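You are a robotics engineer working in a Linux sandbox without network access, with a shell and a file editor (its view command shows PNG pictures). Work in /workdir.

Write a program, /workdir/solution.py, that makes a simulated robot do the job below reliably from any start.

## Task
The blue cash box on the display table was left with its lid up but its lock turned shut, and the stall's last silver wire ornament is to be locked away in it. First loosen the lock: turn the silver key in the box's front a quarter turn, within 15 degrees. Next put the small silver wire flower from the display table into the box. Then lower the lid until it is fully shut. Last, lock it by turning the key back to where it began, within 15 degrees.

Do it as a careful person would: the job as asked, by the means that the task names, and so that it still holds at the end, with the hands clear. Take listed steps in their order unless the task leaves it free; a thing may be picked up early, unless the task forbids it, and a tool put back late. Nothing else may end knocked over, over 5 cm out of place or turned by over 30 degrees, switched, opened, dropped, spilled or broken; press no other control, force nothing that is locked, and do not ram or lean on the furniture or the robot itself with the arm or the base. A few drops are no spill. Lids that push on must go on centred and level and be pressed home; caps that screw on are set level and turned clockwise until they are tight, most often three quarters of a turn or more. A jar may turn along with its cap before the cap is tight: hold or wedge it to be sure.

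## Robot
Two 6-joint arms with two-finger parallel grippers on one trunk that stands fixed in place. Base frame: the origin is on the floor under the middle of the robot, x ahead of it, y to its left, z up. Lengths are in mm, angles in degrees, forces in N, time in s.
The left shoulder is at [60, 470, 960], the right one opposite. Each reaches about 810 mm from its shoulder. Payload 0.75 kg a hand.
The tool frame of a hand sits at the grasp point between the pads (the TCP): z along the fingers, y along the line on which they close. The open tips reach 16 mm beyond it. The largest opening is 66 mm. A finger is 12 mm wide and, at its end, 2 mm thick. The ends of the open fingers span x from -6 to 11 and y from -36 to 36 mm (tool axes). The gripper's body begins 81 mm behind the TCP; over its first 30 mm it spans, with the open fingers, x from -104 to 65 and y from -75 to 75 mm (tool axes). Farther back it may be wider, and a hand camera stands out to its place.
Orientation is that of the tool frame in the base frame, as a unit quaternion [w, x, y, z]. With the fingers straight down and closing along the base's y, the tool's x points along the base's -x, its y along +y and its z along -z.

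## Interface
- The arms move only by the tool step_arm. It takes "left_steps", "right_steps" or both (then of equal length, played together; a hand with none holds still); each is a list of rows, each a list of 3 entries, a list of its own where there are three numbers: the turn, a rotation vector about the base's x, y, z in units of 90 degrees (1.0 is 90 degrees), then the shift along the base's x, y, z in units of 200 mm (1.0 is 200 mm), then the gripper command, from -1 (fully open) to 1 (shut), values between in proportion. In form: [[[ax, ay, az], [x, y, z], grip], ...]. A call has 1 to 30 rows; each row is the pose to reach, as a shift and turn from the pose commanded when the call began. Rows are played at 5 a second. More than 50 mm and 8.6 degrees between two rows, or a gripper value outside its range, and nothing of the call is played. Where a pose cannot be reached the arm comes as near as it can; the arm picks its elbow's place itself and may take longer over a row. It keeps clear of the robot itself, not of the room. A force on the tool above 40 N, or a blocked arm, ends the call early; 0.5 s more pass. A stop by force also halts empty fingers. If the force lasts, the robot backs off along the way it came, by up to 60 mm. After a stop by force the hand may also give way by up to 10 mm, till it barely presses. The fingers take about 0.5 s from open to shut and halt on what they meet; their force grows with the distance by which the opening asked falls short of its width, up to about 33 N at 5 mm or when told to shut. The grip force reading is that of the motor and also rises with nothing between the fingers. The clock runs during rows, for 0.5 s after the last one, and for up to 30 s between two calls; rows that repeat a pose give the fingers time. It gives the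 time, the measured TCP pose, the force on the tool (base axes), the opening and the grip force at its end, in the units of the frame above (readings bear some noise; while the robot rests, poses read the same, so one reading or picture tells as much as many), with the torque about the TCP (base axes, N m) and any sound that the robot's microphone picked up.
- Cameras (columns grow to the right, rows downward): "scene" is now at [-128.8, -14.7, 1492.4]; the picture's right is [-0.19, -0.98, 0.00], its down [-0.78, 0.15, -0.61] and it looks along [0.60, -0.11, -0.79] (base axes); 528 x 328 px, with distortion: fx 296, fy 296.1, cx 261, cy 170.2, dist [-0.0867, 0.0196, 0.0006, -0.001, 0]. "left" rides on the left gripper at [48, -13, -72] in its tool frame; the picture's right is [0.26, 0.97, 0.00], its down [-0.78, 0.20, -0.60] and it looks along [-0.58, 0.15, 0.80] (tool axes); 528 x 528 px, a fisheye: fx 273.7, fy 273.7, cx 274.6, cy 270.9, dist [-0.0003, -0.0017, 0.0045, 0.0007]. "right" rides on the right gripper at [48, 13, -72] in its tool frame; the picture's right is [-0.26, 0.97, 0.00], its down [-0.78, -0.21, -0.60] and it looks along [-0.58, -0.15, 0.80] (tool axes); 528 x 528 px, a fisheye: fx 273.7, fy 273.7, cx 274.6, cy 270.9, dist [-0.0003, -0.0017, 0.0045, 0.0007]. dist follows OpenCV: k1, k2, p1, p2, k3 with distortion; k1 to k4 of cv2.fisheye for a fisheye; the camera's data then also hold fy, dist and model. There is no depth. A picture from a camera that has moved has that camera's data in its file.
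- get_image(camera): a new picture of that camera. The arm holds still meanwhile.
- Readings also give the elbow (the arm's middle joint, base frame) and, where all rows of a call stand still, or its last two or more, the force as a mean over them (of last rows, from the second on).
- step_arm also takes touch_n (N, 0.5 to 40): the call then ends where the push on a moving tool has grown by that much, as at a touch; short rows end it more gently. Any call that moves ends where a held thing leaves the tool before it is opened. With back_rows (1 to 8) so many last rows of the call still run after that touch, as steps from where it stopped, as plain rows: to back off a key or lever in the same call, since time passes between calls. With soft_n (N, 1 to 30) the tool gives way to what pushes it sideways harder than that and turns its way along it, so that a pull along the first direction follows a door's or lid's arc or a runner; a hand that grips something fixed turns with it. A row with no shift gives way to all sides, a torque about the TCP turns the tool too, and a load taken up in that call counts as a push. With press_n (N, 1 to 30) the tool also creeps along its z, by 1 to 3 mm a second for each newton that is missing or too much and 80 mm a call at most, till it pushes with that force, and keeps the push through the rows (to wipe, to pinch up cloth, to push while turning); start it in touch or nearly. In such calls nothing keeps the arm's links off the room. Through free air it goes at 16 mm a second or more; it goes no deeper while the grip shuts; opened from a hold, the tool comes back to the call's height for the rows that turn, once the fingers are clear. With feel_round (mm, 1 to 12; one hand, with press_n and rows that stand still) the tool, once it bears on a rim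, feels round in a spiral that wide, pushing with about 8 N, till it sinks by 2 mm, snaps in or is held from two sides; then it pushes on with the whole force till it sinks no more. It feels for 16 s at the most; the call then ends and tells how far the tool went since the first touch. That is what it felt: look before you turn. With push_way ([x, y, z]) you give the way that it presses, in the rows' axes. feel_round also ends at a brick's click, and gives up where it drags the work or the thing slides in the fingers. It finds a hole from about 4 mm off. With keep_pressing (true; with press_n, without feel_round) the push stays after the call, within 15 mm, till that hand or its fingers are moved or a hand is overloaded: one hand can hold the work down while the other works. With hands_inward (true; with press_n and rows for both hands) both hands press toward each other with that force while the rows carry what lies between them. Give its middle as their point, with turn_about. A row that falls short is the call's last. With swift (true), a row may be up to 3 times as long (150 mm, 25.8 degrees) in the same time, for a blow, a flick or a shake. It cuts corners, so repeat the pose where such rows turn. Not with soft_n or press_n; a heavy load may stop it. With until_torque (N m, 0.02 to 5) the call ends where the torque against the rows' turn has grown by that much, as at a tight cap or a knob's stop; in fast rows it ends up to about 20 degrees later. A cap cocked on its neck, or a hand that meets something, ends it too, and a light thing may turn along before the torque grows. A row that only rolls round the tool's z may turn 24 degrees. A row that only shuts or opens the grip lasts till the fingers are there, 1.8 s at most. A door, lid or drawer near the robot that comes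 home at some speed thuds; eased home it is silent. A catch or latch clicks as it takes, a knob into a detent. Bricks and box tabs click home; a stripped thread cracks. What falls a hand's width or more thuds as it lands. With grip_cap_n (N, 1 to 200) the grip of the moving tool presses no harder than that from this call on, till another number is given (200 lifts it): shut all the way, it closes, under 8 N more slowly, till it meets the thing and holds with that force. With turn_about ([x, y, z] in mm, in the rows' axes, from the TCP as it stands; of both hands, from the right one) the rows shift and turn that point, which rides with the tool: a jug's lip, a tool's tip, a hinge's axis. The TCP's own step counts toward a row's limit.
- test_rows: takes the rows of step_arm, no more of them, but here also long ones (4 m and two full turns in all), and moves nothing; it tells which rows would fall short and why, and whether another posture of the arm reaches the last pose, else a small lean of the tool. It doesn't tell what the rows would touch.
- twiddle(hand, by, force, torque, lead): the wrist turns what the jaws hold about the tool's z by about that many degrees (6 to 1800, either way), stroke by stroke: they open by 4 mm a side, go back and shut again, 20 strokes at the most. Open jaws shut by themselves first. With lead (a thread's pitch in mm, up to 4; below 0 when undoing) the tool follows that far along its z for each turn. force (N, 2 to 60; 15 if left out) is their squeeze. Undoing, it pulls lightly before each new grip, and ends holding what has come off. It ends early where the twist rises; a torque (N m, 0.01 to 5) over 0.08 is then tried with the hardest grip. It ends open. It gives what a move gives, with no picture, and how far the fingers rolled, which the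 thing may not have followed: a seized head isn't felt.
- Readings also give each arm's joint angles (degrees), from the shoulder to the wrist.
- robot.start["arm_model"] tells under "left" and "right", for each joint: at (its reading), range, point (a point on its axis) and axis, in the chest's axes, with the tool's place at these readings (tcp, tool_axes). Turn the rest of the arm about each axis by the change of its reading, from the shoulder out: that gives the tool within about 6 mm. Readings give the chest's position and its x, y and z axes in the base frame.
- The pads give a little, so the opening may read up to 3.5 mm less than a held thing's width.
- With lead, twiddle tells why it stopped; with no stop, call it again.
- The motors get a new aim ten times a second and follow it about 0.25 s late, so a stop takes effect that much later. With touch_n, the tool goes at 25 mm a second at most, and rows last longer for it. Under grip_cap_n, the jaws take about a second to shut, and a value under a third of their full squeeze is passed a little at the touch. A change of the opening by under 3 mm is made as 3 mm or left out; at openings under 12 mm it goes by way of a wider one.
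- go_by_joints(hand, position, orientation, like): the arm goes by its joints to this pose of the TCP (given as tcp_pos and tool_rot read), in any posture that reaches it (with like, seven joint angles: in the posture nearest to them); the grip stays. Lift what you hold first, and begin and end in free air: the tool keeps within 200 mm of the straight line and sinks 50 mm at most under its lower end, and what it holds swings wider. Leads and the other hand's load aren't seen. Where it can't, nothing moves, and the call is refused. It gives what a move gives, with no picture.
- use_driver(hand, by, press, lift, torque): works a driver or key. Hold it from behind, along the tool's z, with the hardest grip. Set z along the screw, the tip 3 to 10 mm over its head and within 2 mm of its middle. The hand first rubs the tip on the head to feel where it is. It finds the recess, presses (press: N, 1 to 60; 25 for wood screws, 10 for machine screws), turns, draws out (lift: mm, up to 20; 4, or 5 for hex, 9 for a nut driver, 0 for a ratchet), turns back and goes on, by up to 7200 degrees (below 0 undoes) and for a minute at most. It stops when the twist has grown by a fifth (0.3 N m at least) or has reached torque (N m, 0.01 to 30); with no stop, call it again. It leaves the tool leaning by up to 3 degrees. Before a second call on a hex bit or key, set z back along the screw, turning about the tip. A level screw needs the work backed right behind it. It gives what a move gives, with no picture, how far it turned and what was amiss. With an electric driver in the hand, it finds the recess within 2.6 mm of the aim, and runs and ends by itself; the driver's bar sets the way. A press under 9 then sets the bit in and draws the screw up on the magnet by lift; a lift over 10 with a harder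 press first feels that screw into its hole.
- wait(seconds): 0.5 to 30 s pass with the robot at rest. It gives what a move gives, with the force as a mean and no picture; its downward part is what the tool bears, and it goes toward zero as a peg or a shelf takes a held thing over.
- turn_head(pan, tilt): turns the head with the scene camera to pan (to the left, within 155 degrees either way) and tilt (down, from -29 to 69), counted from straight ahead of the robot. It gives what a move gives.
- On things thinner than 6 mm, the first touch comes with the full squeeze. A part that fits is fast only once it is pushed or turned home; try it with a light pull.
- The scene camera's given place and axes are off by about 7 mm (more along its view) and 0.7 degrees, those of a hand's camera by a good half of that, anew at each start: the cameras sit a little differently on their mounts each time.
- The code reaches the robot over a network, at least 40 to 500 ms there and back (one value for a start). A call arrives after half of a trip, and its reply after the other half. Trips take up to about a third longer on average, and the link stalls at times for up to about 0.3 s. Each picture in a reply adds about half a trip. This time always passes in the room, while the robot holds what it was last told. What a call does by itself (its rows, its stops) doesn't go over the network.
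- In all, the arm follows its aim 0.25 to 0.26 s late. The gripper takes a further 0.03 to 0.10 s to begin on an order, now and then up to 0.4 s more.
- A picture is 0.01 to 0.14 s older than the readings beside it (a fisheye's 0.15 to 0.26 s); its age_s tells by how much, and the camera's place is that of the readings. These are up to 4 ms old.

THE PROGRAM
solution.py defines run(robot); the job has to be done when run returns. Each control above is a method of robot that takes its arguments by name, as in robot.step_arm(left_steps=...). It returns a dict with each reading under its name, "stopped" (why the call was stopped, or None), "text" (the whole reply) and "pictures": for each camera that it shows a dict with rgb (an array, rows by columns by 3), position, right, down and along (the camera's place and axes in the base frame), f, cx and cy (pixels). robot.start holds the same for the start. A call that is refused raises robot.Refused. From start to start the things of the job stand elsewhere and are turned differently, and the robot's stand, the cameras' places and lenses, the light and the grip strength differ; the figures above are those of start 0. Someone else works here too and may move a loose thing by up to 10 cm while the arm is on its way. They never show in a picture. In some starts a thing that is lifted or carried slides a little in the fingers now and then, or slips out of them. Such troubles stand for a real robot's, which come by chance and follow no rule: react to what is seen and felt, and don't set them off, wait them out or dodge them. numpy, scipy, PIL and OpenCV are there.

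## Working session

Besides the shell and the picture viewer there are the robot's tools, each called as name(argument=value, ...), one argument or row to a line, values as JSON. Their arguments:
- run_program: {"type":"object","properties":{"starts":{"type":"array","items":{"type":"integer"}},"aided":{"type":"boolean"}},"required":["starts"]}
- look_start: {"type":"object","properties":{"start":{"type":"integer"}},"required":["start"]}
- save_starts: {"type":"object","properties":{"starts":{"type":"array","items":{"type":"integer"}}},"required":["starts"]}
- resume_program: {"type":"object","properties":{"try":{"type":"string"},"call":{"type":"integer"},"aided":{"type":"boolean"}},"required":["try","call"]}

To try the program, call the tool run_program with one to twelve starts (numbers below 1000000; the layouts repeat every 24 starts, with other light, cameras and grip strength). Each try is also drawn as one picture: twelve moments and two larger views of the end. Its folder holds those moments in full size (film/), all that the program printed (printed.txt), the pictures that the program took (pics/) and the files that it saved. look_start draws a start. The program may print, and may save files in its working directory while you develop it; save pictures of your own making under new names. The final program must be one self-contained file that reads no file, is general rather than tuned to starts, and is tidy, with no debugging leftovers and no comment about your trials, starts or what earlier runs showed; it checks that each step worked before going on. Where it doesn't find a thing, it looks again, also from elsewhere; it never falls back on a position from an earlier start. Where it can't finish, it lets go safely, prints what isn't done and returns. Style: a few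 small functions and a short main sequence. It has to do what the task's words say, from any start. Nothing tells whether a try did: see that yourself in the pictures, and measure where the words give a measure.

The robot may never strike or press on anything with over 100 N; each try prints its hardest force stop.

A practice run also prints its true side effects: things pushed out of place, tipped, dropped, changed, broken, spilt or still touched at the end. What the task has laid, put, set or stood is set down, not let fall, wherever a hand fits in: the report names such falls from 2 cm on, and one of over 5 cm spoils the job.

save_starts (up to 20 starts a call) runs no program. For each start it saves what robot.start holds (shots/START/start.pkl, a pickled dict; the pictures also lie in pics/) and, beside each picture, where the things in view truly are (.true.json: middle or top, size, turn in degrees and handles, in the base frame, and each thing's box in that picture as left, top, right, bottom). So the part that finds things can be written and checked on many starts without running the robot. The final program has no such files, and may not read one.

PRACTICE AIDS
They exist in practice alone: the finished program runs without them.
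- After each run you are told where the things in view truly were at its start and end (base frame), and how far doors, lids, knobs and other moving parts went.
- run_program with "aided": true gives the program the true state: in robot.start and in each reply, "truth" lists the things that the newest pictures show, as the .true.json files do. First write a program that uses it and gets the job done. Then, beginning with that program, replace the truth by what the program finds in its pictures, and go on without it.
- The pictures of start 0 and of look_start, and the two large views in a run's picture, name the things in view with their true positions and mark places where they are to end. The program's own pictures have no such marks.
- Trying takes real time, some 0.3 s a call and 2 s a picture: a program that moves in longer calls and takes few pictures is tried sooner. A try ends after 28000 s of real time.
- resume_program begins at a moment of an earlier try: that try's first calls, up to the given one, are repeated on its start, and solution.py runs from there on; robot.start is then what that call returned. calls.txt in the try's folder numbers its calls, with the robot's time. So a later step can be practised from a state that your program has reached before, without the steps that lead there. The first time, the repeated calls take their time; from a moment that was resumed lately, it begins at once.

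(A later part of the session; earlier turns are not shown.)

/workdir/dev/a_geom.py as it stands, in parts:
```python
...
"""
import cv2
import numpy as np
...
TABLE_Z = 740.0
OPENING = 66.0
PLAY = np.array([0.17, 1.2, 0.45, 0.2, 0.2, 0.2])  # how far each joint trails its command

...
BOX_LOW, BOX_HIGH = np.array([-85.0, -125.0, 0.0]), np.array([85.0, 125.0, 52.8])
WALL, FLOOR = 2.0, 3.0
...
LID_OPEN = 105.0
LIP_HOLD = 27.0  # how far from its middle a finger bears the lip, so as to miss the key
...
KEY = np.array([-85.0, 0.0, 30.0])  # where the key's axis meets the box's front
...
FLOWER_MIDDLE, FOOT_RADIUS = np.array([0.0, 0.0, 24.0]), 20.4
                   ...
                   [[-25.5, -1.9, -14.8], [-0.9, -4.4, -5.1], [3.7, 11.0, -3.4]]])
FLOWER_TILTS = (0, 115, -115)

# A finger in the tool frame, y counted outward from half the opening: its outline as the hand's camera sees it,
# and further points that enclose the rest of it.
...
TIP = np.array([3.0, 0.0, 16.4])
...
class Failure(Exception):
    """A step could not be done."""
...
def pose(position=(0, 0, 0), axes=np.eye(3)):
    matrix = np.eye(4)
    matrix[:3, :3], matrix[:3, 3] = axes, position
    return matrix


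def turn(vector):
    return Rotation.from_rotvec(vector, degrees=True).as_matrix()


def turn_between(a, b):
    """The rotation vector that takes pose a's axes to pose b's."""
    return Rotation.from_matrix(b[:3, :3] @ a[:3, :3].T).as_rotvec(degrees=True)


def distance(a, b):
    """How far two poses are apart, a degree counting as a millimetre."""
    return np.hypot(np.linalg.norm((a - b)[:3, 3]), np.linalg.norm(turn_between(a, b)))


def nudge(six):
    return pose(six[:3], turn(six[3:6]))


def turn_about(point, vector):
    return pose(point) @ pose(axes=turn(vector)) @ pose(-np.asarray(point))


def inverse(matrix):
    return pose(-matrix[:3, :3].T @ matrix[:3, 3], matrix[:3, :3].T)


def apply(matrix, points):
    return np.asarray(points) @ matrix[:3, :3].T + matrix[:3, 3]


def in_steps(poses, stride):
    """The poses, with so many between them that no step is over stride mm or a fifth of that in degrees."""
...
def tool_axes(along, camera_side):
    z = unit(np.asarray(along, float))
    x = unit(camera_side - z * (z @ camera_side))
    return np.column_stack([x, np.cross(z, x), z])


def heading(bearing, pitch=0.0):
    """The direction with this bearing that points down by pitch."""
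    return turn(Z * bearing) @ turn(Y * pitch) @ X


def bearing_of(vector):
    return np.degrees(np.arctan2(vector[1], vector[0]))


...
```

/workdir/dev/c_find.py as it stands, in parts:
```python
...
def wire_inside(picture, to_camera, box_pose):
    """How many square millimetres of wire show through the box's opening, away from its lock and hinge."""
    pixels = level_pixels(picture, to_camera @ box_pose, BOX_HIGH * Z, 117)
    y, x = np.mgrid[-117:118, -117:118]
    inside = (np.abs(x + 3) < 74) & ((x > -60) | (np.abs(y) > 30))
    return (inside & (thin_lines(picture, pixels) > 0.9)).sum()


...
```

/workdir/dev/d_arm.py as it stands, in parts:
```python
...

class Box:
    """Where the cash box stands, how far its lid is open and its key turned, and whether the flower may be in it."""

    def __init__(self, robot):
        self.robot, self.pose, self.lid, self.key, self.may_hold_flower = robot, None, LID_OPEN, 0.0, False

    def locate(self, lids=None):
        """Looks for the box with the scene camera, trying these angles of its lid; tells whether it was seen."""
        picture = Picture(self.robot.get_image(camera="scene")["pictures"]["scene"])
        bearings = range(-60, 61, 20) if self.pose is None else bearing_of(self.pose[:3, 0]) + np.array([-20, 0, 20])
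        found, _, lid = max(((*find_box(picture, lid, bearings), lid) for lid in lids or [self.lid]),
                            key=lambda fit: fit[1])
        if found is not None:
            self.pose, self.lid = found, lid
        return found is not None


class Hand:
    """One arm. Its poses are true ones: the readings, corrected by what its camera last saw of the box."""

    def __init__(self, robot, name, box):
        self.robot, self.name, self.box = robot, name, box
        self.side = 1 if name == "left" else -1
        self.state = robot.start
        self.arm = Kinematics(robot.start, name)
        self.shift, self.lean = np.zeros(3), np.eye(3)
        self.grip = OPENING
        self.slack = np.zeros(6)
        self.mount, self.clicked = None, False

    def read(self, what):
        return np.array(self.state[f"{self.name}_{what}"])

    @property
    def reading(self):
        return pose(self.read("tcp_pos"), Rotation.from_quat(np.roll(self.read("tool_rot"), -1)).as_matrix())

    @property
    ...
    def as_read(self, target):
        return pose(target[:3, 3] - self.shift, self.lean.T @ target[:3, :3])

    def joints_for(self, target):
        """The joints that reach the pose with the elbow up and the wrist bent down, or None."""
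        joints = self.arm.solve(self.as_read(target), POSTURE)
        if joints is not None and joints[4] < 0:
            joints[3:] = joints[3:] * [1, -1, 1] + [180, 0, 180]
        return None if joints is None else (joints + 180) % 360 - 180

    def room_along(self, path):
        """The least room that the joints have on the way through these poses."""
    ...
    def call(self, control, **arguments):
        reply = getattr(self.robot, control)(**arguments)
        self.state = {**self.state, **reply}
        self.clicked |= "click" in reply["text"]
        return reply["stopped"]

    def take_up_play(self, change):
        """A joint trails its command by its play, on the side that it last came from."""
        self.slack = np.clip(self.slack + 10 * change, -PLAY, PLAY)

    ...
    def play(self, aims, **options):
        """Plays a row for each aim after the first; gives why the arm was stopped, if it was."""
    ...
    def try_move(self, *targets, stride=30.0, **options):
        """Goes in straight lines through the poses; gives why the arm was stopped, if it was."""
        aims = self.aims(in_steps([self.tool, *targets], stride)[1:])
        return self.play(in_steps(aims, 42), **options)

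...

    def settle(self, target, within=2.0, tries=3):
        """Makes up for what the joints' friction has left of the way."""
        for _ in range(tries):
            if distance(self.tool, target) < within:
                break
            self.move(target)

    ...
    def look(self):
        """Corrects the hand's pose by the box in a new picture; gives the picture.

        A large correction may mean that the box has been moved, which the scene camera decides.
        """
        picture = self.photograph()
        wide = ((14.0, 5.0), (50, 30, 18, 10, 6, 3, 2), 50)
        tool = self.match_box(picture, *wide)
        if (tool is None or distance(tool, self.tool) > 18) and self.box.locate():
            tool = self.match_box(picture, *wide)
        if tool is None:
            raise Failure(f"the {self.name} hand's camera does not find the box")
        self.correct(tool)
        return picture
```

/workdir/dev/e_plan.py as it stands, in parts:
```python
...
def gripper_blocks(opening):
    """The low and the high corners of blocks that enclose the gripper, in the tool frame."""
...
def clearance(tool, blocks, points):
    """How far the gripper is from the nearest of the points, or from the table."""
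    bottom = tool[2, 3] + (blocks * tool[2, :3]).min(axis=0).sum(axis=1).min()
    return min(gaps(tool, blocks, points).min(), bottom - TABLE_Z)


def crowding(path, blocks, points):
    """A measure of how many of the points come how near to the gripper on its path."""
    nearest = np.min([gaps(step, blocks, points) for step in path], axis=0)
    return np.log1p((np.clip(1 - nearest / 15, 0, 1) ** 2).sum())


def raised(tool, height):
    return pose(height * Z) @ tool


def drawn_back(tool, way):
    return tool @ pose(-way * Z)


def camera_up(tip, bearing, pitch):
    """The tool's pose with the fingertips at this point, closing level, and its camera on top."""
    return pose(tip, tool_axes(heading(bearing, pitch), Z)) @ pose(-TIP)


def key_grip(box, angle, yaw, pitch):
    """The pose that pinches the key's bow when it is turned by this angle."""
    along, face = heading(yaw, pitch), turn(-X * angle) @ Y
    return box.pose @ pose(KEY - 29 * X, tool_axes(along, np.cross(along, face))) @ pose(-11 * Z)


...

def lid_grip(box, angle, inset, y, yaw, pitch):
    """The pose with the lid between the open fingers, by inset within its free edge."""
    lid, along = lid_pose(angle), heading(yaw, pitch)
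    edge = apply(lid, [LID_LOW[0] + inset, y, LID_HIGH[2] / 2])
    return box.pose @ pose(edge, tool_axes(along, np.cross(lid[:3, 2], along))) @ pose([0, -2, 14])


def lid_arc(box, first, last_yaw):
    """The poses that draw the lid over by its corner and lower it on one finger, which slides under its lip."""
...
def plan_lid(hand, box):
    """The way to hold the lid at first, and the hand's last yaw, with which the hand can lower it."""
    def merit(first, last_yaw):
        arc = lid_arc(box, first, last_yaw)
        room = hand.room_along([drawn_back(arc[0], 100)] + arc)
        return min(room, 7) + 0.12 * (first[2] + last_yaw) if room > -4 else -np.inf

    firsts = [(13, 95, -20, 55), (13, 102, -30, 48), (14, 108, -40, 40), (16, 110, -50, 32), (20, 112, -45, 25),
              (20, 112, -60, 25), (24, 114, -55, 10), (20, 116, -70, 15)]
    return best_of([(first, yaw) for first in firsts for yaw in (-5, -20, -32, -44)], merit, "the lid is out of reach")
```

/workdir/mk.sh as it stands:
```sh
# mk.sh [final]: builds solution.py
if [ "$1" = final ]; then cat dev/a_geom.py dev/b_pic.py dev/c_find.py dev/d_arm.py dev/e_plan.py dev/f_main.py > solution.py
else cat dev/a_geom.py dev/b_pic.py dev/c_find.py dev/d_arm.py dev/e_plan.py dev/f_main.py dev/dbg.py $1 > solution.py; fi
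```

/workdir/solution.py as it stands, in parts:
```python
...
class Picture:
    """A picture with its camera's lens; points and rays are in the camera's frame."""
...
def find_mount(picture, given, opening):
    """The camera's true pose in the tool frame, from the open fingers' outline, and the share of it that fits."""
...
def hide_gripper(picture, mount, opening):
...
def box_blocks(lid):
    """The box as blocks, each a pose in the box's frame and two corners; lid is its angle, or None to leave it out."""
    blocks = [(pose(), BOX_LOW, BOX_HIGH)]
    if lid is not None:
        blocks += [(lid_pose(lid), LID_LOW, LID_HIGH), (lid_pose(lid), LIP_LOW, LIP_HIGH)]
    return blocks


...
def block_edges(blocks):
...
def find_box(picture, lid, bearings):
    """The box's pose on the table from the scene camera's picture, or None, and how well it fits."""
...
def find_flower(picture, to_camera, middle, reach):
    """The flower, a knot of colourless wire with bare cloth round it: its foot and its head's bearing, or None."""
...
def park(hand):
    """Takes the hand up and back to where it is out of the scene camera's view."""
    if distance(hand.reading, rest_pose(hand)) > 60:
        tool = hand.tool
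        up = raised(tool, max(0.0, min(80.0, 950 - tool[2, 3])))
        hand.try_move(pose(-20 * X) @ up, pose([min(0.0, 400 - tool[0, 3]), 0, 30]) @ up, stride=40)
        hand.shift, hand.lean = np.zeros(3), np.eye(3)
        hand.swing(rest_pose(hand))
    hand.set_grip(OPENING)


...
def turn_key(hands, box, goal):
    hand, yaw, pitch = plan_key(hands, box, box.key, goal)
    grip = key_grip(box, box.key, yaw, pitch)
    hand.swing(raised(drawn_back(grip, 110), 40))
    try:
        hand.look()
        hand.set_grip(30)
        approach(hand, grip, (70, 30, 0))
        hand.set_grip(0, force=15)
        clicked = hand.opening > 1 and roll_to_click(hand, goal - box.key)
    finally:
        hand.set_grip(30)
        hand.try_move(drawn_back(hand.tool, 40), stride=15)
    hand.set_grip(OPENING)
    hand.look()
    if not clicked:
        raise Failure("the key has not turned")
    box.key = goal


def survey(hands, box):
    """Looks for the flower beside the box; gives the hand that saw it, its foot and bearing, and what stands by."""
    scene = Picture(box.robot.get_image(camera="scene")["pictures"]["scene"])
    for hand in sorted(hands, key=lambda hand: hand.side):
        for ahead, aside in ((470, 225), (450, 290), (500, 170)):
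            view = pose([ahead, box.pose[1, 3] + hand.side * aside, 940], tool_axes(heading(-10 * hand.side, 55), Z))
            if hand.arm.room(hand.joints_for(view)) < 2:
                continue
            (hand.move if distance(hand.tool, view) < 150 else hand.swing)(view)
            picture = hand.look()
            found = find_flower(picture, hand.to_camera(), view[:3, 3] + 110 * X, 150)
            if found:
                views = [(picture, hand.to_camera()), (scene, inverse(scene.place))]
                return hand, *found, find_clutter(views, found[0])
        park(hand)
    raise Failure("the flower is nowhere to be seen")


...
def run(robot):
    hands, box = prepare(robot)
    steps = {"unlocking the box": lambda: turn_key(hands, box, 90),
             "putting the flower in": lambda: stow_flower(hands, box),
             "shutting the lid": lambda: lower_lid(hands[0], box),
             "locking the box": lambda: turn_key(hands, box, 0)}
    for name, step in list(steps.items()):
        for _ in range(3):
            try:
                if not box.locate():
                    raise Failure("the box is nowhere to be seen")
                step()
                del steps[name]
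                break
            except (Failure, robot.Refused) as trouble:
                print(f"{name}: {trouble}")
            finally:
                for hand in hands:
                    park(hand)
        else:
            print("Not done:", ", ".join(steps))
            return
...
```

```bash
cd /workdir && python3 - <<'EOF'
import re
s=open('dev/d_arm.py').read()
a=s.index('class Box:');b=s.index('class Hand:')
s=s[:a]+'''class Box:
    """Where the cash box stands, how far its lid is open and how far its key is turned."""

    def __init__(self, robot):
        self.robot, self.pose, self.lid, self.key = robot, None, LID_OPEN, 0
        self.possible_lids = [LID_OPEN]
        self.front = np.inf  # the table reaches at least this near to the robot

    def locate(self, lids):
        """Looks for the box with the scene camera, trying these angles of its lid; tells whether it was seen."""
        picture = Picture(self.robot.get_image(camera="scene")["pictures"]["scene"])
        bearings = range(-60, 61, 20) if self.pose is None else bearing_of(self.pose[:3, 0]) + np.array([-20, 0, 20])
        found, _, lid = max(((*find_box(picture, lid, bearings), lid) for lid in lids), key=lambda fit: fit[1])
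        if found is not None:
            self.pose, self.lid, self.front = found, lid, min(self.front, found[0, 3] - 45)
        return found is not None

    def search(self):
        for pan, tilt in ((0, 48), (20, 54), (-20, 54), (0, 35), (45, 48), (-45, 48)):
            self.robot.turn_head(pan=pan, tilt=tilt)
            if self.locate(self.possible_lids):
                return
        raise Failure("the box is nowhere to be seen")

    def edges(self):
        """Points along the edges of the box, its lid and its key."""
        return apply(self.pose, np.vstack([block_edges(box_blocks(self.lid))[0], np.linspace(KEY, KEY - 40 * X, 14)]))


class Flower:
    """Where the flower last lay on the table, which hand is to try for it first, and whether it may be in the box."""

    def __init__(self, hands):
        self.pose, self.hands, self.carried = None, list(hands), False


'''+s[b:]
s=s.replace('''        reply = getattr(self.robot, control)(**arguments)
''','''        try:
            reply = getattr(self.robot, control)(**arguments)
        except self.robot.Refused as refusal:
            raise Failure(f"the {self.name} arm refuses a move ({refusal})")
''')
s=s.replace('''        self.clicked |= "click" in reply["text"]
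''','''        self.clicked |= "click" in reply["text"]
        self.holding &= "held thing left" not in reply["text"]
''')
s=s.replace("self.mount, self.clicked = None, False","self.mount, self.clicked, self.holding = None, False, False")
a=s.index('    def settle(')
s=s[:a]+'''    def follow(self, path, stride):
        """Goes along the path, and on from the nearest pose where the joints' friction was taken for a push."""
        for _ in range(2):
            if not self.try_move(*path, stride=stride):
                return
            path = path[np.argmin([distance(self.tool, step) for step in path]):]
        self.move(*path, stride=stride)

    def settle(self, target, within=2.0):
        """Makes up for what the joints' friction has left of the way."""
        for _ in range(3):
            if distance(self.tool, target) < within:
                break
            self.move(target)

    def travel(self, target):
        """Goes through free air to the pose: by the joints where the tool has to turn far."""
        before, joints, aim = self.joints, self.joints_for(target), self.as_read(target)
        if self.arm.room(joints) < 0:
            raise Failure(f"the {self.name} hand cannot reach where it should go")
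        if np.abs(joints - before).max() < 45:
            return self.move(target, stride=40)
        self.call("go_by_joints", hand=self.name, position=aim[:3, 3].tolist(), like=np.insert(joints, 2, 0).tolist(),
                  orientation=np.roll(Rotation.from_matrix(aim[:3, :3]).as_quat(), 1).tolist())
        self.take_up_play(self.joints - before)

    def set_grip(self, opening, force=200):
        if opening != self.grip:
            self.grip, self.holding = opening, opening == 0
            self.play([pose()] * (3 if opening else 6), grip_cap_n=force)

    def calibrate(self, data):
        """Places the camera on the hand by a picture of the open fingers, if it shows them well."""
        picture = Picture(data)
        mount, share = find_mount(picture, inverse(self.reading) @ picture.place, self.opening)
        if share > 0.7:
            self.mount = mount

    def photograph(self):
        data = self.robot.get_image(camera=self.name)["pictures"][self.name]
        if self.mount is None:
            self.calibrate(data)
        if self.mount is None:
            raise Failure(f"the {self.name} hand's camera does not show the fingers")
        picture = Picture(data)
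        hide_gripper(picture, self.mount, self.opening)
        return picture

    def to_camera(self):
        """From the room to this hand's camera."""
        return inverse(self.tool @ self.mount)

    def match_box(self, picture):
        """The tool's pose with which the box lies right in the picture, or None."""
        tool = self.tool

        def fit(spread, reaches):
            return fit_box(picture, lambda six: inverse(tool @ nudge(six) @ self.mount) @ self.box.pose, self.box.lid,
                           np.repeat(spread, 3), reaches)

        near, far = fit((6.0, 2.0), (18, 10, 6, 3, 2)), fit((14.0, 5.0), (50, 30, 18, 10, 6, 3, 2))
        six, count, share = far if far[1] * far[2] > 1.1 * near[1] * near[2] else near
        tool = tool @ nudge(six)
        shift, lean = (tool - self.reading)[:3, 3], turn_between(self.reading, tool)
        likely = np.linalg.norm(shift) < 45 and np.linalg.norm(lean) < 12
        return tool if likely and share > 0.55 and count * share > 26 else None

    def look(self, insist=True):
        """Corrects the hand's pose by the box in a new picture; gives the picture.

        A large correction may mean that the box has been moved, which the scene camera decides.
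        """
        picture = self.photograph()
        tool = self.match_box(picture)
        if (tool is None or distance(tool, self.tool) > 18) and self.box.locate([self.box.lid]):
            tool = self.match_box(picture)
        if tool is not None:
            self.shift, self.lean = (tool - self.reading)[:3, 3], tool[:3, :3] @ self.reading[:3, :3].T
        elif insist:
            raise Failure(f"the {self.name} hand's camera does not find the box")
        return picture
'''
open('dev/d_arm.py','w').write(s)

s=open('dev/e_plan.py').read()
a=s.index('def key_grip(');b=s.index('def lid_grip(')
s=s[:a]+'''def ease(hand, path, enough):
    """A merit for the room that the joints have on the path; it falls steeply where they have none."""
    room = max(hand.room_along(path), -20)
    return min(room, enough) + 20 * min(room - 1, 0)


def best_of(ways, merit, trouble):
    merits = [merit(*way) for way in ways]
    if max(merits) == -np.inf:
        raise Failure(trouble)
    return ways[int(np.argmax(merits))]


def cheapest(cost, bounds):
    return differential_evolution(lambda way: cost(*way), bounds, popsize=6, maxiter=14, seed=0, polish=False).x


def key_grip(box, angle, yaw, pitch):
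    """The pose that pinches the key's bow when it is turned by this angle."""
    along, face = heading(yaw, pitch), turn(-X * angle) @ Y
    return box.pose @ pose(KEY - 29 * X, tool_axes(along, np.cross(along, face))) @ pose(-11 * Z)


def plan_key(hands, box, goal):
    """The hand, and its yaw and pitch, that can turn the key to the goal with the most room."""
    def merit(hand, yaw, pitch):
        grip, rolls = key_grip(box, box.key, yaw, pitch), np.linspace(90 - goal, goal + (22 if goal else -22), 3)
        room = hand.room_along([drawn_back(grip, 80)] + [grip @ pose(axes=turn(Z * (box.key - to))) for to in rolls])
        return min(room, 9) - 0.2 * abs(yaw) - 0.3 * (pitch - 39) if room > 1 else -np.inf

    ways = [(hand, yaw, pitch) for hand in hands for yaw in range(-32, 33, 8) for pitch in (39, 45)]
    return best_of(ways, merit, "the key is out of reach")


def view_of(hand, spot):
    """A pose from which the hand's camera looks down on this spot of the table, or None."""
    for bearing in -hand.side * np.array([10, 25, 40]):
        view = pose(spot - 110 * heading(bearing) + 200 * Z, tool_axes(heading(bearing, 55), Z))
        if hand.room_along([view]) > 2:
            return view
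    return None


def spot_under(rest):
    return apply(rest, FLOWER_MIDDLE) * [1, 1, 0] + TABLE_Z * Z


def hold_point(rest):
    """Where the flower is pinched: by its head where it stands, by the top of its foot where it lies."""
    return max(apply(rest, [[0, 0, 27], [0, 13, 0], [0, -13, 0]]), key=lambda point: point[2])


def across(rest, bearing):
    """By how much the flower's flat lies across the fingers."""
    return abs((bearing_of(rest[:3, 0]) - bearing + 90) % 180 - 90)


def flower_grip(rest, bearing, pitch):
    """The pose that takes the flower: high up where it swings flat between the fingers, else at its widest."""
    ahead, up = (6, 0) if across(rest, bearing) < 55 else (10, -6)
    return camera_up(hold_point(rest) + ahead * heading(bearing) + up * Z, bearing, pitch)


def flower_approach(grip):
    return [raised(drawn_back(grip, 90), 90), drawn_back(grip, 90), drawn_back(grip, 45), grip]


def pick_merit(hand, rest, obstacles, bearing, pitch, opening):
    grip, askew = flower_grip(rest, bearing, pitch), across(rest, bearing)
    path = flower_approach(grip) + [raised(grip, 35), raised(grip, 70)]
    awkward = np.interp(askew, [25, 45, 60], [0, 1.5, 6]) + 0.1 * abs(pitch - 52) + 0.02 * (OPENING - opening)
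    return ease(hand, path, 4) - 3 * crowding(path, gripper_blocks(opening), obstacles) - awkward


def plan_pick(hand, rest, obstacles):
    """The bearing, pitch and opening with which the hand can take the flower and keep clear of all else, or None."""
    ways = [(bearing, pitch, opening) for bearing in hand.side * np.arange(-40, 57, 6) for pitch in (42, 48, 56, 65)
            if hand.room_along(flower_approach(flower_grip(rest, bearing, pitch))) > 0.5
            for opening in {OPENING, min(OPENING, 38 + 0.6 * across(rest, bearing))}]
    return max(ways, key=lambda way: pick_merit(hand, rest, obstacles, *way), default=None)


def plan_release(hand, box, foot):
    """The pose that lets go of the flower as near to the box's floor as the hand can get, and how far above it."""
    blocks, rim = gripper_blocks(LET_GO), apply(box.pose, block_edges(box_blocks(None))[0])
    held_pitch, held_foot = np.degrees(np.arcsin(-hand.tool[2, 2])), apply(inverse(hand.tool), foot) * [1, 0, 1]

    def lowest(x, y, bearing, tilt):
        axes, sine = tool_axes(heading(hand.side * bearing, held_pitch - tilt), Z), np.sin(np.radians(tilt))
        spot = apply(box.pose, [x, hand.side * y, FLOOR + FOOT_RADIUS * abs(sine)])
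        tool, gap = pose(spot + FLOWER_MIDDLE[2] * sine * heading(hand.side * bearing) - axes @ held_foot, axes), 1.0
        for step in (24, 12, 6, 3, 1.5):
            gap += step * (clearance(raised(tool, gap + step - 1.5), blocks, rim) < 1)
        return raised(tool, gap), gap

    def cost(x, y, bearing, tilt):
        tool, gap = lowest(x, y, bearing, tilt)
        to_wall = min(x - BOX_LOW[0], BOX_HIGH[1] - y, 42)
        return gap + 0.3 * abs(tilt) - 0.3 * to_wall - ease(hand, [tool, raised(tool, 65 - gap)], 4)

    tool, gap = lowest(*cheapest(cost, [(-56, 0), (58, 96), (-38, 25), (-14, min(14, held_pitch - 30))]))
    return tool, gap if hand.room_along([tool, raised(tool, 65 - gap)]) > 0 else np.inf


def plan_aside(hand, taker, box, rest, obstacles):
    """The move over the table after which the taker can get the best hold of the flower that the hand holds."""
    grip, start = hand.tool, spot_under(rest)
    blocks = np.concatenate([gripper_blocks(OPENING), np.array(FLOWER_BLOCK)[:, None]], axis=1)

    def shifted(x, y, twist):
        return pose([x, y, TABLE_Z], turn(Z * twist)) @ pose(-start)

    def cost(x, y, twist, bearing):
        move = shifted(x, y, twist)
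        path = [raised(step, 10) for step in in_steps([grip, move @ grip], 45)[1:]]
        carry = ease(hand, path, 3) - 3 * crowding(path, blocks, obstacles) - 0.01 * distance(grip, move @ grip)
        return -carry - pick_merit(taker, move @ rest, obstacles, taker.side * bearing, 48, OPENING)

    reach = [(min(start[0], box.front), start[0] + 60), (start[1] - 170, start[1] + 170)]
    move = shifted(*cheapest(cost, reach + [(-60, 60), (-36, 40)])[:3])
    if hand.room_along([move @ grip]) < 0:
        raise Failure("there is no better place for the flower")
    return move


'''+s[b:]
s=s.replace("for yaw in (-5, -20, -32, -44)","for yaw in (-5, -18, -28, -36)")
open('dev/e_plan.py','w').write(s)

s=open('dev/a_geom.py').read()
s=s.replace("OPENING = 66.0\n","OPENING, LET_GO = 66.0, 18.0  # the gripper's widest opening, and the one that frees the pinched flower\n")
s=s.replace("FLOWER_TILTS = (0, 115, -115)\n","FLOWER_TILTS = (0, 115, -115)\nFLOWER_BLOCK = [[-24, -26, -12], [30, 26, 38]]  # the space that it takes in the tool frame when held\n")
open('dev/a_geom.py','w').write(s)
EOF
cat > dev/f_main.py <<'EOF'


# ---------------------------------------------------------------- the steps

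def park(hand):
    """Takes the hand up and back to where it is out of the scene camera's view."""
    rest = pose([280, 300 * hand.side, 1050], tool_axes(-Z, -X))
    if hand.tool[0, 3] > 400:
        up = raised(hand.tool, np.clip(950 - hand.tool[2, 3], 0, 80))
        with suppress(Failure):
            hand.move(pose(-20 * X) @ up, pose([400 - up[0, 3], 0, 30]) @ up, stride=40)
    hand.shift, hand.lean = np.zeros(3), np.eye(3)
    if distance(hand.tool, rest) > 60:
        hand.travel(rest)
    hand.set_grip(OPENING)


def approach(hand, target, distances):
    """Nears a pose at the box along the fingers, looking at each of these distances; gives the pose as last seen."""
    planned = hand.box.pose
    relative = inverse(planned) @ target
    for way in distances:
        hand.move(drawn_back(hand.box.pose @ relative, way), stride=15 + way / 4)
        hand.look()
        if distance(hand.box.pose, planned) > 20:
            raise Failure("the box has been moved")
        hand.settle(drawn_back(hand.box.pose @ relative, way), within=2 + way / 15)
    return hand.box.pose @ relative


def roll_to_click(hand, start, goal):
    """Rolls the key to near its goal, and on in small steps till the lock clicks; tells whether it did."""
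    step = 8 if goal else -8
    hand.try_move(hand.tool @ pose(axes=turn(Z * (start - goal + 3 * step))), until_torque=0.4)
    hand.clicked = False
    for _ in range(6):
        if not hand.clicked:
            hand.try_move(hand.tool @ pose(axes=turn(-Z * step)), until_torque=0.4)
    return hand.clicked


def turn_key(hands, box, goal):
    hand, yaw, pitch = plan_key(hands, box, goal)
    grip = key_grip(box, box.key, yaw, pitch)
    hand.travel(raised(drawn_back(grip, 110), 40))
    hand.look()
    if distance(key_grip(box, box.key, yaw, pitch), grip) > 20:
        raise Failure("the box has been moved")
    hand.set_grip(30)
    try:
        approach(hand, key_grip(box, box.key, yaw, pitch), (70, 30, 0))
        hand.set_grip(0, force=15)
        if hand.opening > 16:
            box.key = 90 - box.key
            raise Failure("the key lies across the fingers")
        if hand.opening < 1 or not roll_to_click(hand, box.key, goal):
            raise Failure("the key has not turned")
        box.key = goal
    finally:
        hand.set_grip(30)
        hand.try_move(drawn_back(hand.tool, 40), stride=15)


def survey(box, flower):
    """Looks for the flower round the box; gives the hand that saw it and its view, or None if it lies in the box."""
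    spots = [] if flower.pose is None else [spot_under(flower.pose)]
    for hand in flower.hands:
        around = [np.array([box.front + ahead, box.pose[1, 3] + hand.side * aside, TABLE_Z])
                  for ahead, aside in ((30, 225), (-20, 50), (30, 370), (90, 260))]
        for spot in spots + around:
            if view_of(hand, spot) is None:
                continue
            hand.travel(view_of(hand, spot))
            view = hand.look(insist=False), hand.to_camera()
            if flower.carried and wire_inside(*view, box.pose) > 100:
                return None
            rest = find_flower(*view, spot, 120)
            if rest is not None:
                flower.pose = rest
                return hand, view
        park(hand)
    raise Failure("the flower is nowhere to be seen")


def find_obstacles(hand, box, spot, views):
    """Points on the box and on what else stands round the spot, which the hand also looks at from nearer above."""
    above = view_of(hand, spot * [0, 1, 1] + [min(spot[0] + 110, 690), 65 * hand.side, 0])
    if above is not None:
        hand.travel(above)
        views = views + [(hand.look(insist=False), hand.to_camera())]
    return np.vstack([find_clutter(views, spot, box), box.edges()])


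def pick_flower(hand, flower, bearing, pitch, opening):
    """Nears the flower, looking at it anew on the way, and pinches it."""
    planned = spot_under(flower.pose)
    hand.move(flower_approach(flower_grip(flower.pose, bearing, pitch))[0])
    for way in (90, 45, 0):
        hand.move(drawn_back(flower_grip(flower.pose, bearing, pitch), way), stride=15 + way / 4)
        rest = find_flower(hand.photograph(), hand.to_camera(), spot_under(flower.pose), 0)
        if rest is None or np.linalg.norm(spot_under(rest) - planned) > 20:
            raise Failure("the flower is not where it was")
        flower.pose = rest
        hand.set_grip(opening if way < 90 else OPENING)
        hand.settle(drawn_back(flower_grip(rest, bearing, pitch), way), within=2 + way / 15)
    hand.set_grip(0, force=12)
    head = bearing + (90 if hand.opening > 20 else 0)
    flower.pose = turn_about(hold_point(rest), Z * (head - bearing_of(rest[:3, 0]))) @ rest


def set_aside(hand, taker, box, flower, obstacles):
    """Carries the flower, just clear of the table, to where the taker can get a better hold of it."""
    move, grip = plan_aside(hand, taker, box, flower.pose, obstacles), hand.tool
    hand.move(raised(grip, 10), raised(move @ grip, 10), move @ grip, stride=15)
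    flower.pose, flower.hands = move @ flower.pose, sorted(flower.hands, key=lambda other: other is not taker)


def set_inside(hand, release, gap):
    """Carries the flower over the box's rim and down to its floor; takes it back if that cannot be done."""
    grip = hand.tool
    try:
        hand.move(raised(grip, 72), stride=15)
        release = raised(approach(hand, raised(release, 65 - gap), (30, 0)), gap - 65)
    except Failure:
        if hand.holding:
            hand.move(raised(grip, 80), raised(grip, 2), stride=15)
        raise
    hand.try_move(release, stride=12)
    hand.settle(release)


def stow_flower(box, flower):
    scene = Picture(box.robot.get_image(camera="scene")["pictures"]["scene"])
    seen = survey(box, flower)
    if seen is None:
        return
    hand, view = seen
    other = next(other for other in flower.hands if other is not hand)
    obstacles = find_obstacles(hand, box, spot_under(flower.pose), [view, (scene, inverse(scene.place))])
    way = plan_pick(hand, flower.pose, obstacles)
    if way is None:
        flower.hands = [other, hand]
        raise Failure(f"the flower is out of the {hand.name} hand's reach")
    try:
        pick_flower(hand, flower, *way)
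        release, gap = plan_release(hand, box, hold_point(flower.pose) * [1, 1, 0] + TABLE_Z * Z)
        too_high = gap > (18 if hand.side < 0 else 42)
        if too_high or hand.opening > 20:
            set_aside(hand, other if too_high else hand, box, flower, obstacles)
        else:
            flower.carried = True
            set_inside(hand, release, gap)
    finally:
        hand.set_grip(min(OPENING, max(LET_GO, hand.opening + 12)))
        hand.try_move(raised(hand.tool, 65), stride=15)
    hand.set_grip(OPENING)
    if not flower.carried or wire_inside(hand.look(), hand.to_camera(), box.pose) < 100:
        raise Failure("the flower is not in the box yet")


def draw_lid_down(hand, box, way):
    """Draws the lid over, lowers it on one finger till it rests on the box, and takes the finger from under it."""
    approach(hand, lid_arc(box, *way)[0], (100, 50))
    arc, lower_tip = lid_arc(box, *way), pose(Y * OPENING / 2 - TIP)
    box.possible_lids = [0, 80, 92, LID_OPEN]
    try:
        hand.follow(arc, stride=15)
        for x, z in ((-91, 62), (-93, 48), (-125, 48)):
            hand.follow([pose(apply(box.pose, [x, LIP_HOLD, z]), arc[-1][:3, :3]) @ lower_tip], stride=5)
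        box.lid = 0
    finally:
        hand.try_move(drawn_back(hand.tool, 50))


def shut_lid(hand, box):
    way = plan_lid(hand, box)
    hand.travel(drawn_back(lid_arc(box, *way)[0], 110))
    if box.lid:
        draw_lid_down(hand, box, way)
    if lid_seam(hand.look(), hand.to_camera() @ box.pose, 2)[3].mean() < 0.6:
        raise Failure("the lid is not shut")
    box.possible_lids = [0]


def attempt(name, step, hands, box):
    """Tries a step, each time from rest and after a new look at the box; tells whether it worked."""
    for _ in range(7):
        try:
            for hand in hands:
                park(hand)
            box.search()
            step()
            return True
        except Failure as trouble:
            print(f"{name}: {trouble}")
    return False


def run(robot):
    box = Box(robot)
    hands = left, right = Hand(robot, "left", box), Hand(robot, "right", box)
    flower = Flower([right, left])
    for hand in hands:
        hand.calibrate(robot.start["pictures"][hand.name])
    steps = [("Unlocking the box", lambda: turn_key(hands, box, 90)),
             ("Putting the flower in", lambda: stow_flower(box, flower)),
             ("Shutting the lid", lambda: shut_lid(left, box)),
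             ("Locking the box", lambda: turn_key(hands, box, 0))]
    while steps and attempt(*steps[0], hands, box):
        steps.pop(0)
    for hand in hands:
        with suppress(Failure):
            park(hand)
    for name, _ in steps:
        print("Not done:", name)
EOF
sed -i 's/^import cv2$/from contextlib import suppress\n\nimport cv2/' dev/a_geom.py
cat > dev/dbg.py <<'EOF'
# ---- debugging hooks (development only)
import pickle,time
np.set_printoptions(precision=1,suppress=True,linewidth=200)
DBG={'n':0}
_print=print
def log(*a):
    with open('log.txt','a') as f: _print(*a,file=f)
_call=Hand.call
def _dcall(self,control,**a):
    r=_call(self,control,**a)
    o={k:v for k,v in a.items() if 'steps' not in k and k not in('position','orientation','like','hand')}
    extra=[l for l in self.state['text'].split('\n') if not any(l.startswith(p) for p in('time','left_','right_','chest','head','left joints allow','right joints allow','stopped'))]
    log(f"  [{self.state['time']:.1f}] {self.name[0]} {control} {o or ''} box-rel",apply(inverse(pose() if self.box.pose is None else self.box.pose),self.tool[:3,3]),'q',self.joints.round(),'w',self.opening,self.read('grasp_force'),'F',self.read('force').round(),'M',self.read('moment'),r or '',extra or '')
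    return r
Hand.call=_dcall
def _snap(self):
    r=self.robot.get_image(camera=self.name);data=r['pictures'][self.name]
    DBG['n']+=1
    pickle.dump(dict(pic=data,cam=self.name,tool=self.tool,reading=self.reading,mount=self.mount,box=self.box.pose,lid=self.box.lid,key=self.box.key,opening=self.opening,truth=r.get('truth'),joints=self.joints,time=self.state['time']),open(f"h{DBG['n']:02d}_{self.name}.pkl",'wb'))
    log('  photo',DBG['n']);_tr(r)
    return data
def _dphoto(self):
    data=_snap(self)
    if self.mount is None:
        log('MSG no mount');self.calibrate(data)
    picture=Picture(data);hide_gripper(picture,self.mount,self.opening)
    return picture
Hand.photograph=_dphoto
_grip=Hand.set_grip
def _dgrip(self,opening,force=200):
    if self.grip==0 and opening and self.box.key==90 and self.box.lid and force==200 and DBG.get('pinch'): _snap(self)
    DBG['pinch']=force==12
    _grip(self,opening,force)
Hand.set_grip=_dgrip
_follow=Hand.follow
def _dfollow(self,path,stride):
    if len(path)>3: self.move(path[0],stride=stride);_snap(self)
    _follow(self,path,stride)
    if len(path)>3: _snap(self)
Hand.follow=_dfollow
_fit=fit_box
def fit_box(*a,**k):
    r=_fit(*a,**k)
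    if a[0].fisheye: log('    fit',r[0],r[1],round(r[2],2))
    return r
_loc=Box.locate
def _dloc(self,*a):
    r=_loc(self,*a);log('  locate',r,self.pose is not None and (self.pose[:3,3],round(bearing_of(self.pose[:3,0]),1)),self.lid);return r
Box.locate=_dloc
def _wrap(name,fmt=lambda r:r):
    f=globals()[name]
    def g(*a,**k):
        t=time.process_time();r=f(*a,**k);log('  >',name,None if r is None else fmt(r),f'({time.process_time()-t:.1f}s)');return r
    globals()[name]=g
_wrap('plan_key',lambda r:(r[0].name,r[1:]));_wrap('plan_pick',lambda r:np.array(r));_wrap('plan_lid');_wrap('wire_inside')
_wrap('find_flower',lambda r:(spot_under(r)[:2],round(bearing_of(r[:3,0])),round(float(r[2,2]),1),round(DBG['like'],2)))
_wrap('plan_release',lambda r:(r[0][:3,3],round(bearing_of(r[0][:3,2])),round(np.degrees(np.arcsin(-r[0][2,2]))),r[1]))
_wrap('plan_aside',lambda r:round(bearing_of(r[:3,0])))
_mf=match_flower
def match_flower(*a):
    r=_mf(*a)
    if a[3]==30: DBG['like']=0
    else: DBG['like']=max(DBG['like'],r[0]);log('      like',round(r[0],2)) if r[0]<0.57 and DBG['like']<0.57 else 0
    return r
_seam=lid_seam
def lid_seam(*a):
    r=_seam(*a)
    if a[2]==2: log('    seam',len(r[3]),round(r[3].mean(),2) if len(r[3]) else '-')
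    return r
_fc=find_clutter
def find_clutter(views,spot,box):
    r=_fc(views,spot,box);pickle.dump((r,spot,box.pose),open(f"clutter{DBG['n']:02d}.pkl",'wb'));log('  clutter',len(r),len(views));return r
def _tr(r):
    T={t['name']:t for t in r.get('truth') or []}
    if T: log('    TRUTH',{k[-6:]:[v[x] for x in('centre','yaw','now','tilt') if x in v][(1 if 'now' in v else 0):] for k,v in T.items() if 'box' in k or 'wire' in k or 'roses' in k})
def print(*a):
    log('MSG',*a);_print(*a)
EOF
sh mk.sh && python3 -c "import solution" && python3 -m pyflakes solution.py 2>&1 | head; wc solution.py
```

```text
python3.13: No module named pyflakes
 1260  7169 59672 solution.py
```

run_program(
  starts=[48,52,71,1],
  aided=true,
)

```text
start 48: the program ran to its end; ended at 185 s after 124 calls; force stops 0; side effects: none; picture: runs/017_start48/film.png
truly, at the start (base frame, mm): cash box key middle [514.0, 16.0, 774.0], turned to 0.0 degrees (shut 0.0, open 90.0); wire flower middle [524.0, -147.0, 762.0], turned 106.0 degrees; cash box middle [591.0, 59.0, 768.0], turned -60.0 degrees; cash box lid middle [703.0, 123.0, 874.0], turned to 105.0 degrees (shut 0.0, open 105.0); potted pink roses middle [538.0, -300.0, 814.0], turned -90.0 degrees
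truly, at the end (base frame, mm): cash box key middle [512.0, 13.0, 774.0], turned to 0.0 degrees (shut 0.0, open 90.0); cash box middle [590.0, 56.0, 768.0], turned -60.0 degrees; cash box lid middle [587.0, 54.0, 816.0], turned to -0.0 degrees (shut 0.0, open 105.0); potted pink roses middle [538.0, -300.0, 814.0], turned -90.0 degrees; potted scarlet roses middle [585.0, 359.0, 813.0], turned -90.0 degrees; contact card bundle middle [562.0, -439.0, 773.0], turned -104.0 degrees; black loop flower middle [564.0, -563.0, 836.0], turned -89.0 degrees; picture sign middle [614.0, -452.0, 826.0], turned -104.0 degrees; business card stand middle [562.0, -439.0, 760.0], turned -104.0 degrees
truly, parts that move: cash box key turns from 0 (shut) to 90 (open) degrees: 0 at the start, 0 to 89.7 on the way, 0 at the end; cash box lid turns from 0 (shut) to 105 (open) degrees: 105 at the start, -0 to 105 on the way, -0 at the end; card spinner carousel turns from 0 (shut) to 360 (open) degrees: 0 at the start, 0 to 0 on the way, 0 at the end
Putting the flower in: the flower is not where it was
Putting the flower in: the right hand's camera does not find the box

start 52: the program ran to its end; ended at 137 s after 105 calls; force stops 0; side effects: none; picture: runs/017_start52/film.png
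truly, at the start (base frame, mm): cash box key middle [494.0, 61.0, 774.0], turned to 0.0 degrees (shut 0.0, open 90.0); wire flower middle [554.0, -190.0, 762.0], turned -104.0 degrees; cash box middle [582.0, 74.0, 768.0], turned -80.0 degrees; cash box lid middle [709.0, 97.0, 874.0], turned to 105.0 degrees (shut 0.0, open 105.0); potted pink roses middle [538.0, -300.0, 814.0], turned -90.0 degrees
truly, at the end (base frame, mm): cash box key middle [496.0, 58.0, 774.0], turned to 0.1 degrees (shut 0.0, open 90.0); cash box middle [583.0, 72.0, 768.0], turned -79.0 degrees; cash box lid middle [580.0, 72.0, 816.0], turned to -0.0 degrees (shut 0.0, open 105.0); potted pink roses middle [538.0, -300.0, 814.0], turned -90.0 degrees; potted scarlet roses middle [585.0, 359.0, 813.0], turned -90.0 degrees; black loop flower middle [564.0, -563.0, 836.0], turned -89.0 degrees; contact card bundle middle [562.0, -439.0, 773.0], turned -104.0 degrees; picture sign middle [614.0, -452.0, 826.0], turned -104.0 degrees; business card stand middle [562.0, -439.0, 760.0], turned -104.0 degrees
truly, parts that move: cash box key turns from 0 (shut) to 90 (open) degrees: 0 at the start, 0 to 90 on the way, 0.1 at the end; cash box lid turns from 0 (shut) to 105 (open) degrees: 105 at the start, -0 to 105 on the way, -0 at the end; card spinner carousel turns from 0 (shut) to 360 (open) degrees: 0 at the start, 0 to 0 on the way, 0 at the end

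start 71: the program ran to its end; ended at 515 s after 258 calls; force stops 0; side effects: none; picture: runs/017_start71/film.png
truly, at the start (base frame, mm): cash box key middle [566.0, 51.0, 774.0], turned to 0.0 degrees (shut 0.0, open 90.0); wire flower middle [609.0, -102.0, 762.0], turned -111.0 degrees; cash box middle [641.0, 98.0, 768.0], turned -57.0 degrees; cash box lid middle [749.0, 168.0, 874.0], turned to 105.0 degrees (shut 0.0, open 105.0)
truly, at the end (base frame, mm): cash box key middle [565.0, 50.0, 768.0], turned to 89.0 degrees (shut 0.0, open 90.0); wire flower middle [622.0, -110.0, 762.0], turned -169.0 degrees; cash box middle [642.0, 96.0, 768.0], turned -56.0 degrees; cash box lid middle [749.0, 168.0, 874.0], turned to 105.0 degrees (shut 0.0, open 105.0); potted pink roses middle [588.0, -250.0, 814.0], turned -90.0 degrees; black loop flower middle [614.0, -513.0, 836.0], turned -89.0 degrees; contact card bundle middle [612.0, -389.0, 773.0], turned -104.0 degrees; picture sign middle [664.0, -402.0, 826.0], turned -104.0 degrees
truly, parts that move: cash box key turns from 0 (shut) to 90 (open) degrees: 0 at the start, 0 to 89 on the way, 89 at the end; cash box lid turns from 0 (shut) to 105 (open) degrees: 105 at the start, 105 to 105 on the way, 105 at the end; card spinner carousel turns from 0 (shut) to 360 (open) degrees: 0 at the start, 0 to 0 on the way, 0 at the end
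Putting the flower in: the flower is not in the box yet
Putting the flower in: the flower is not in the box yet
Putting the flower in: the flower is not in the box yet
Putting the flower in: the flower is not in the box yet
Putting the flower in: the flower is not in the box yet
Putting the flower in: the flower is not in the box yet
Putting the flower in: the flower is not in the box yet
Not done: Putting the flower in
Not done: Shutting the lid
Not done: Locking the box

start 1: the program ran to its end; ended at 131 s after 100 calls; force stops 1, the hardest at 40 N; side effects: none; picture: runs/017_start1/film.png
truly, at the start (base frame, mm): cash box key middle [481.0, 111.0, 774.0], turned to 0.0 degrees (shut 0.0, open 90.0); wire flower middle [526.0, -170.0, 762.0], turned 5.0 degrees; cash box middle [569.0, 124.0, 768.0], turned -80.0 degrees; cash box lid middle [696.0, 145.0, 874.0], turned to 105.0 degrees (shut 0.0, open 105.0); potted pink roses middle [538.0, -250.0, 814.0], turned -90.0 degrees
truly, at the end (base frame, mm): cash box key middle [483.0, 109.0, 774.0], turned to 0.0 degrees (shut 0.0, open 90.0); cash box middle [571.0, 123.0, 768.0], turned -80.0 degrees; cash box lid middle [567.0, 122.0, 816.0], turned to -0.0 degrees (shut 0.0, open 105.0); potted pink roses middle [538.0, -250.0, 814.0], turned -90.0 degrees; black loop flower middle [564.0, -513.0, 836.0], turned -89.0 degrees; contact card bundle middle [562.0, -389.0, 773.0], turned -104.0 degrees; picture sign middle [614.0, -402.0, 826.0], turned -104.0 degrees; potted scarlet roses middle [585.0, 409.0, 813.0], turned -90.0 degrees; business card stand middle [562.0, -389.0, 760.0], turned -104.0 degrees
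truly, parts that move: cash box key turns from 0 (shut) to 90 (open) degrees: 0 at the start, 0 to 89.9 on the way, 0 at the end; cash box lid turns from 0 (shut) to 105 (open) degrees: 105 at the start, -0 to 105 on the way, -0 at the end; card spinner carousel turns from 0 (shut) to 360 (open) degrees: 0 at the start, 0 to 0 on the way, 0 at the end
```

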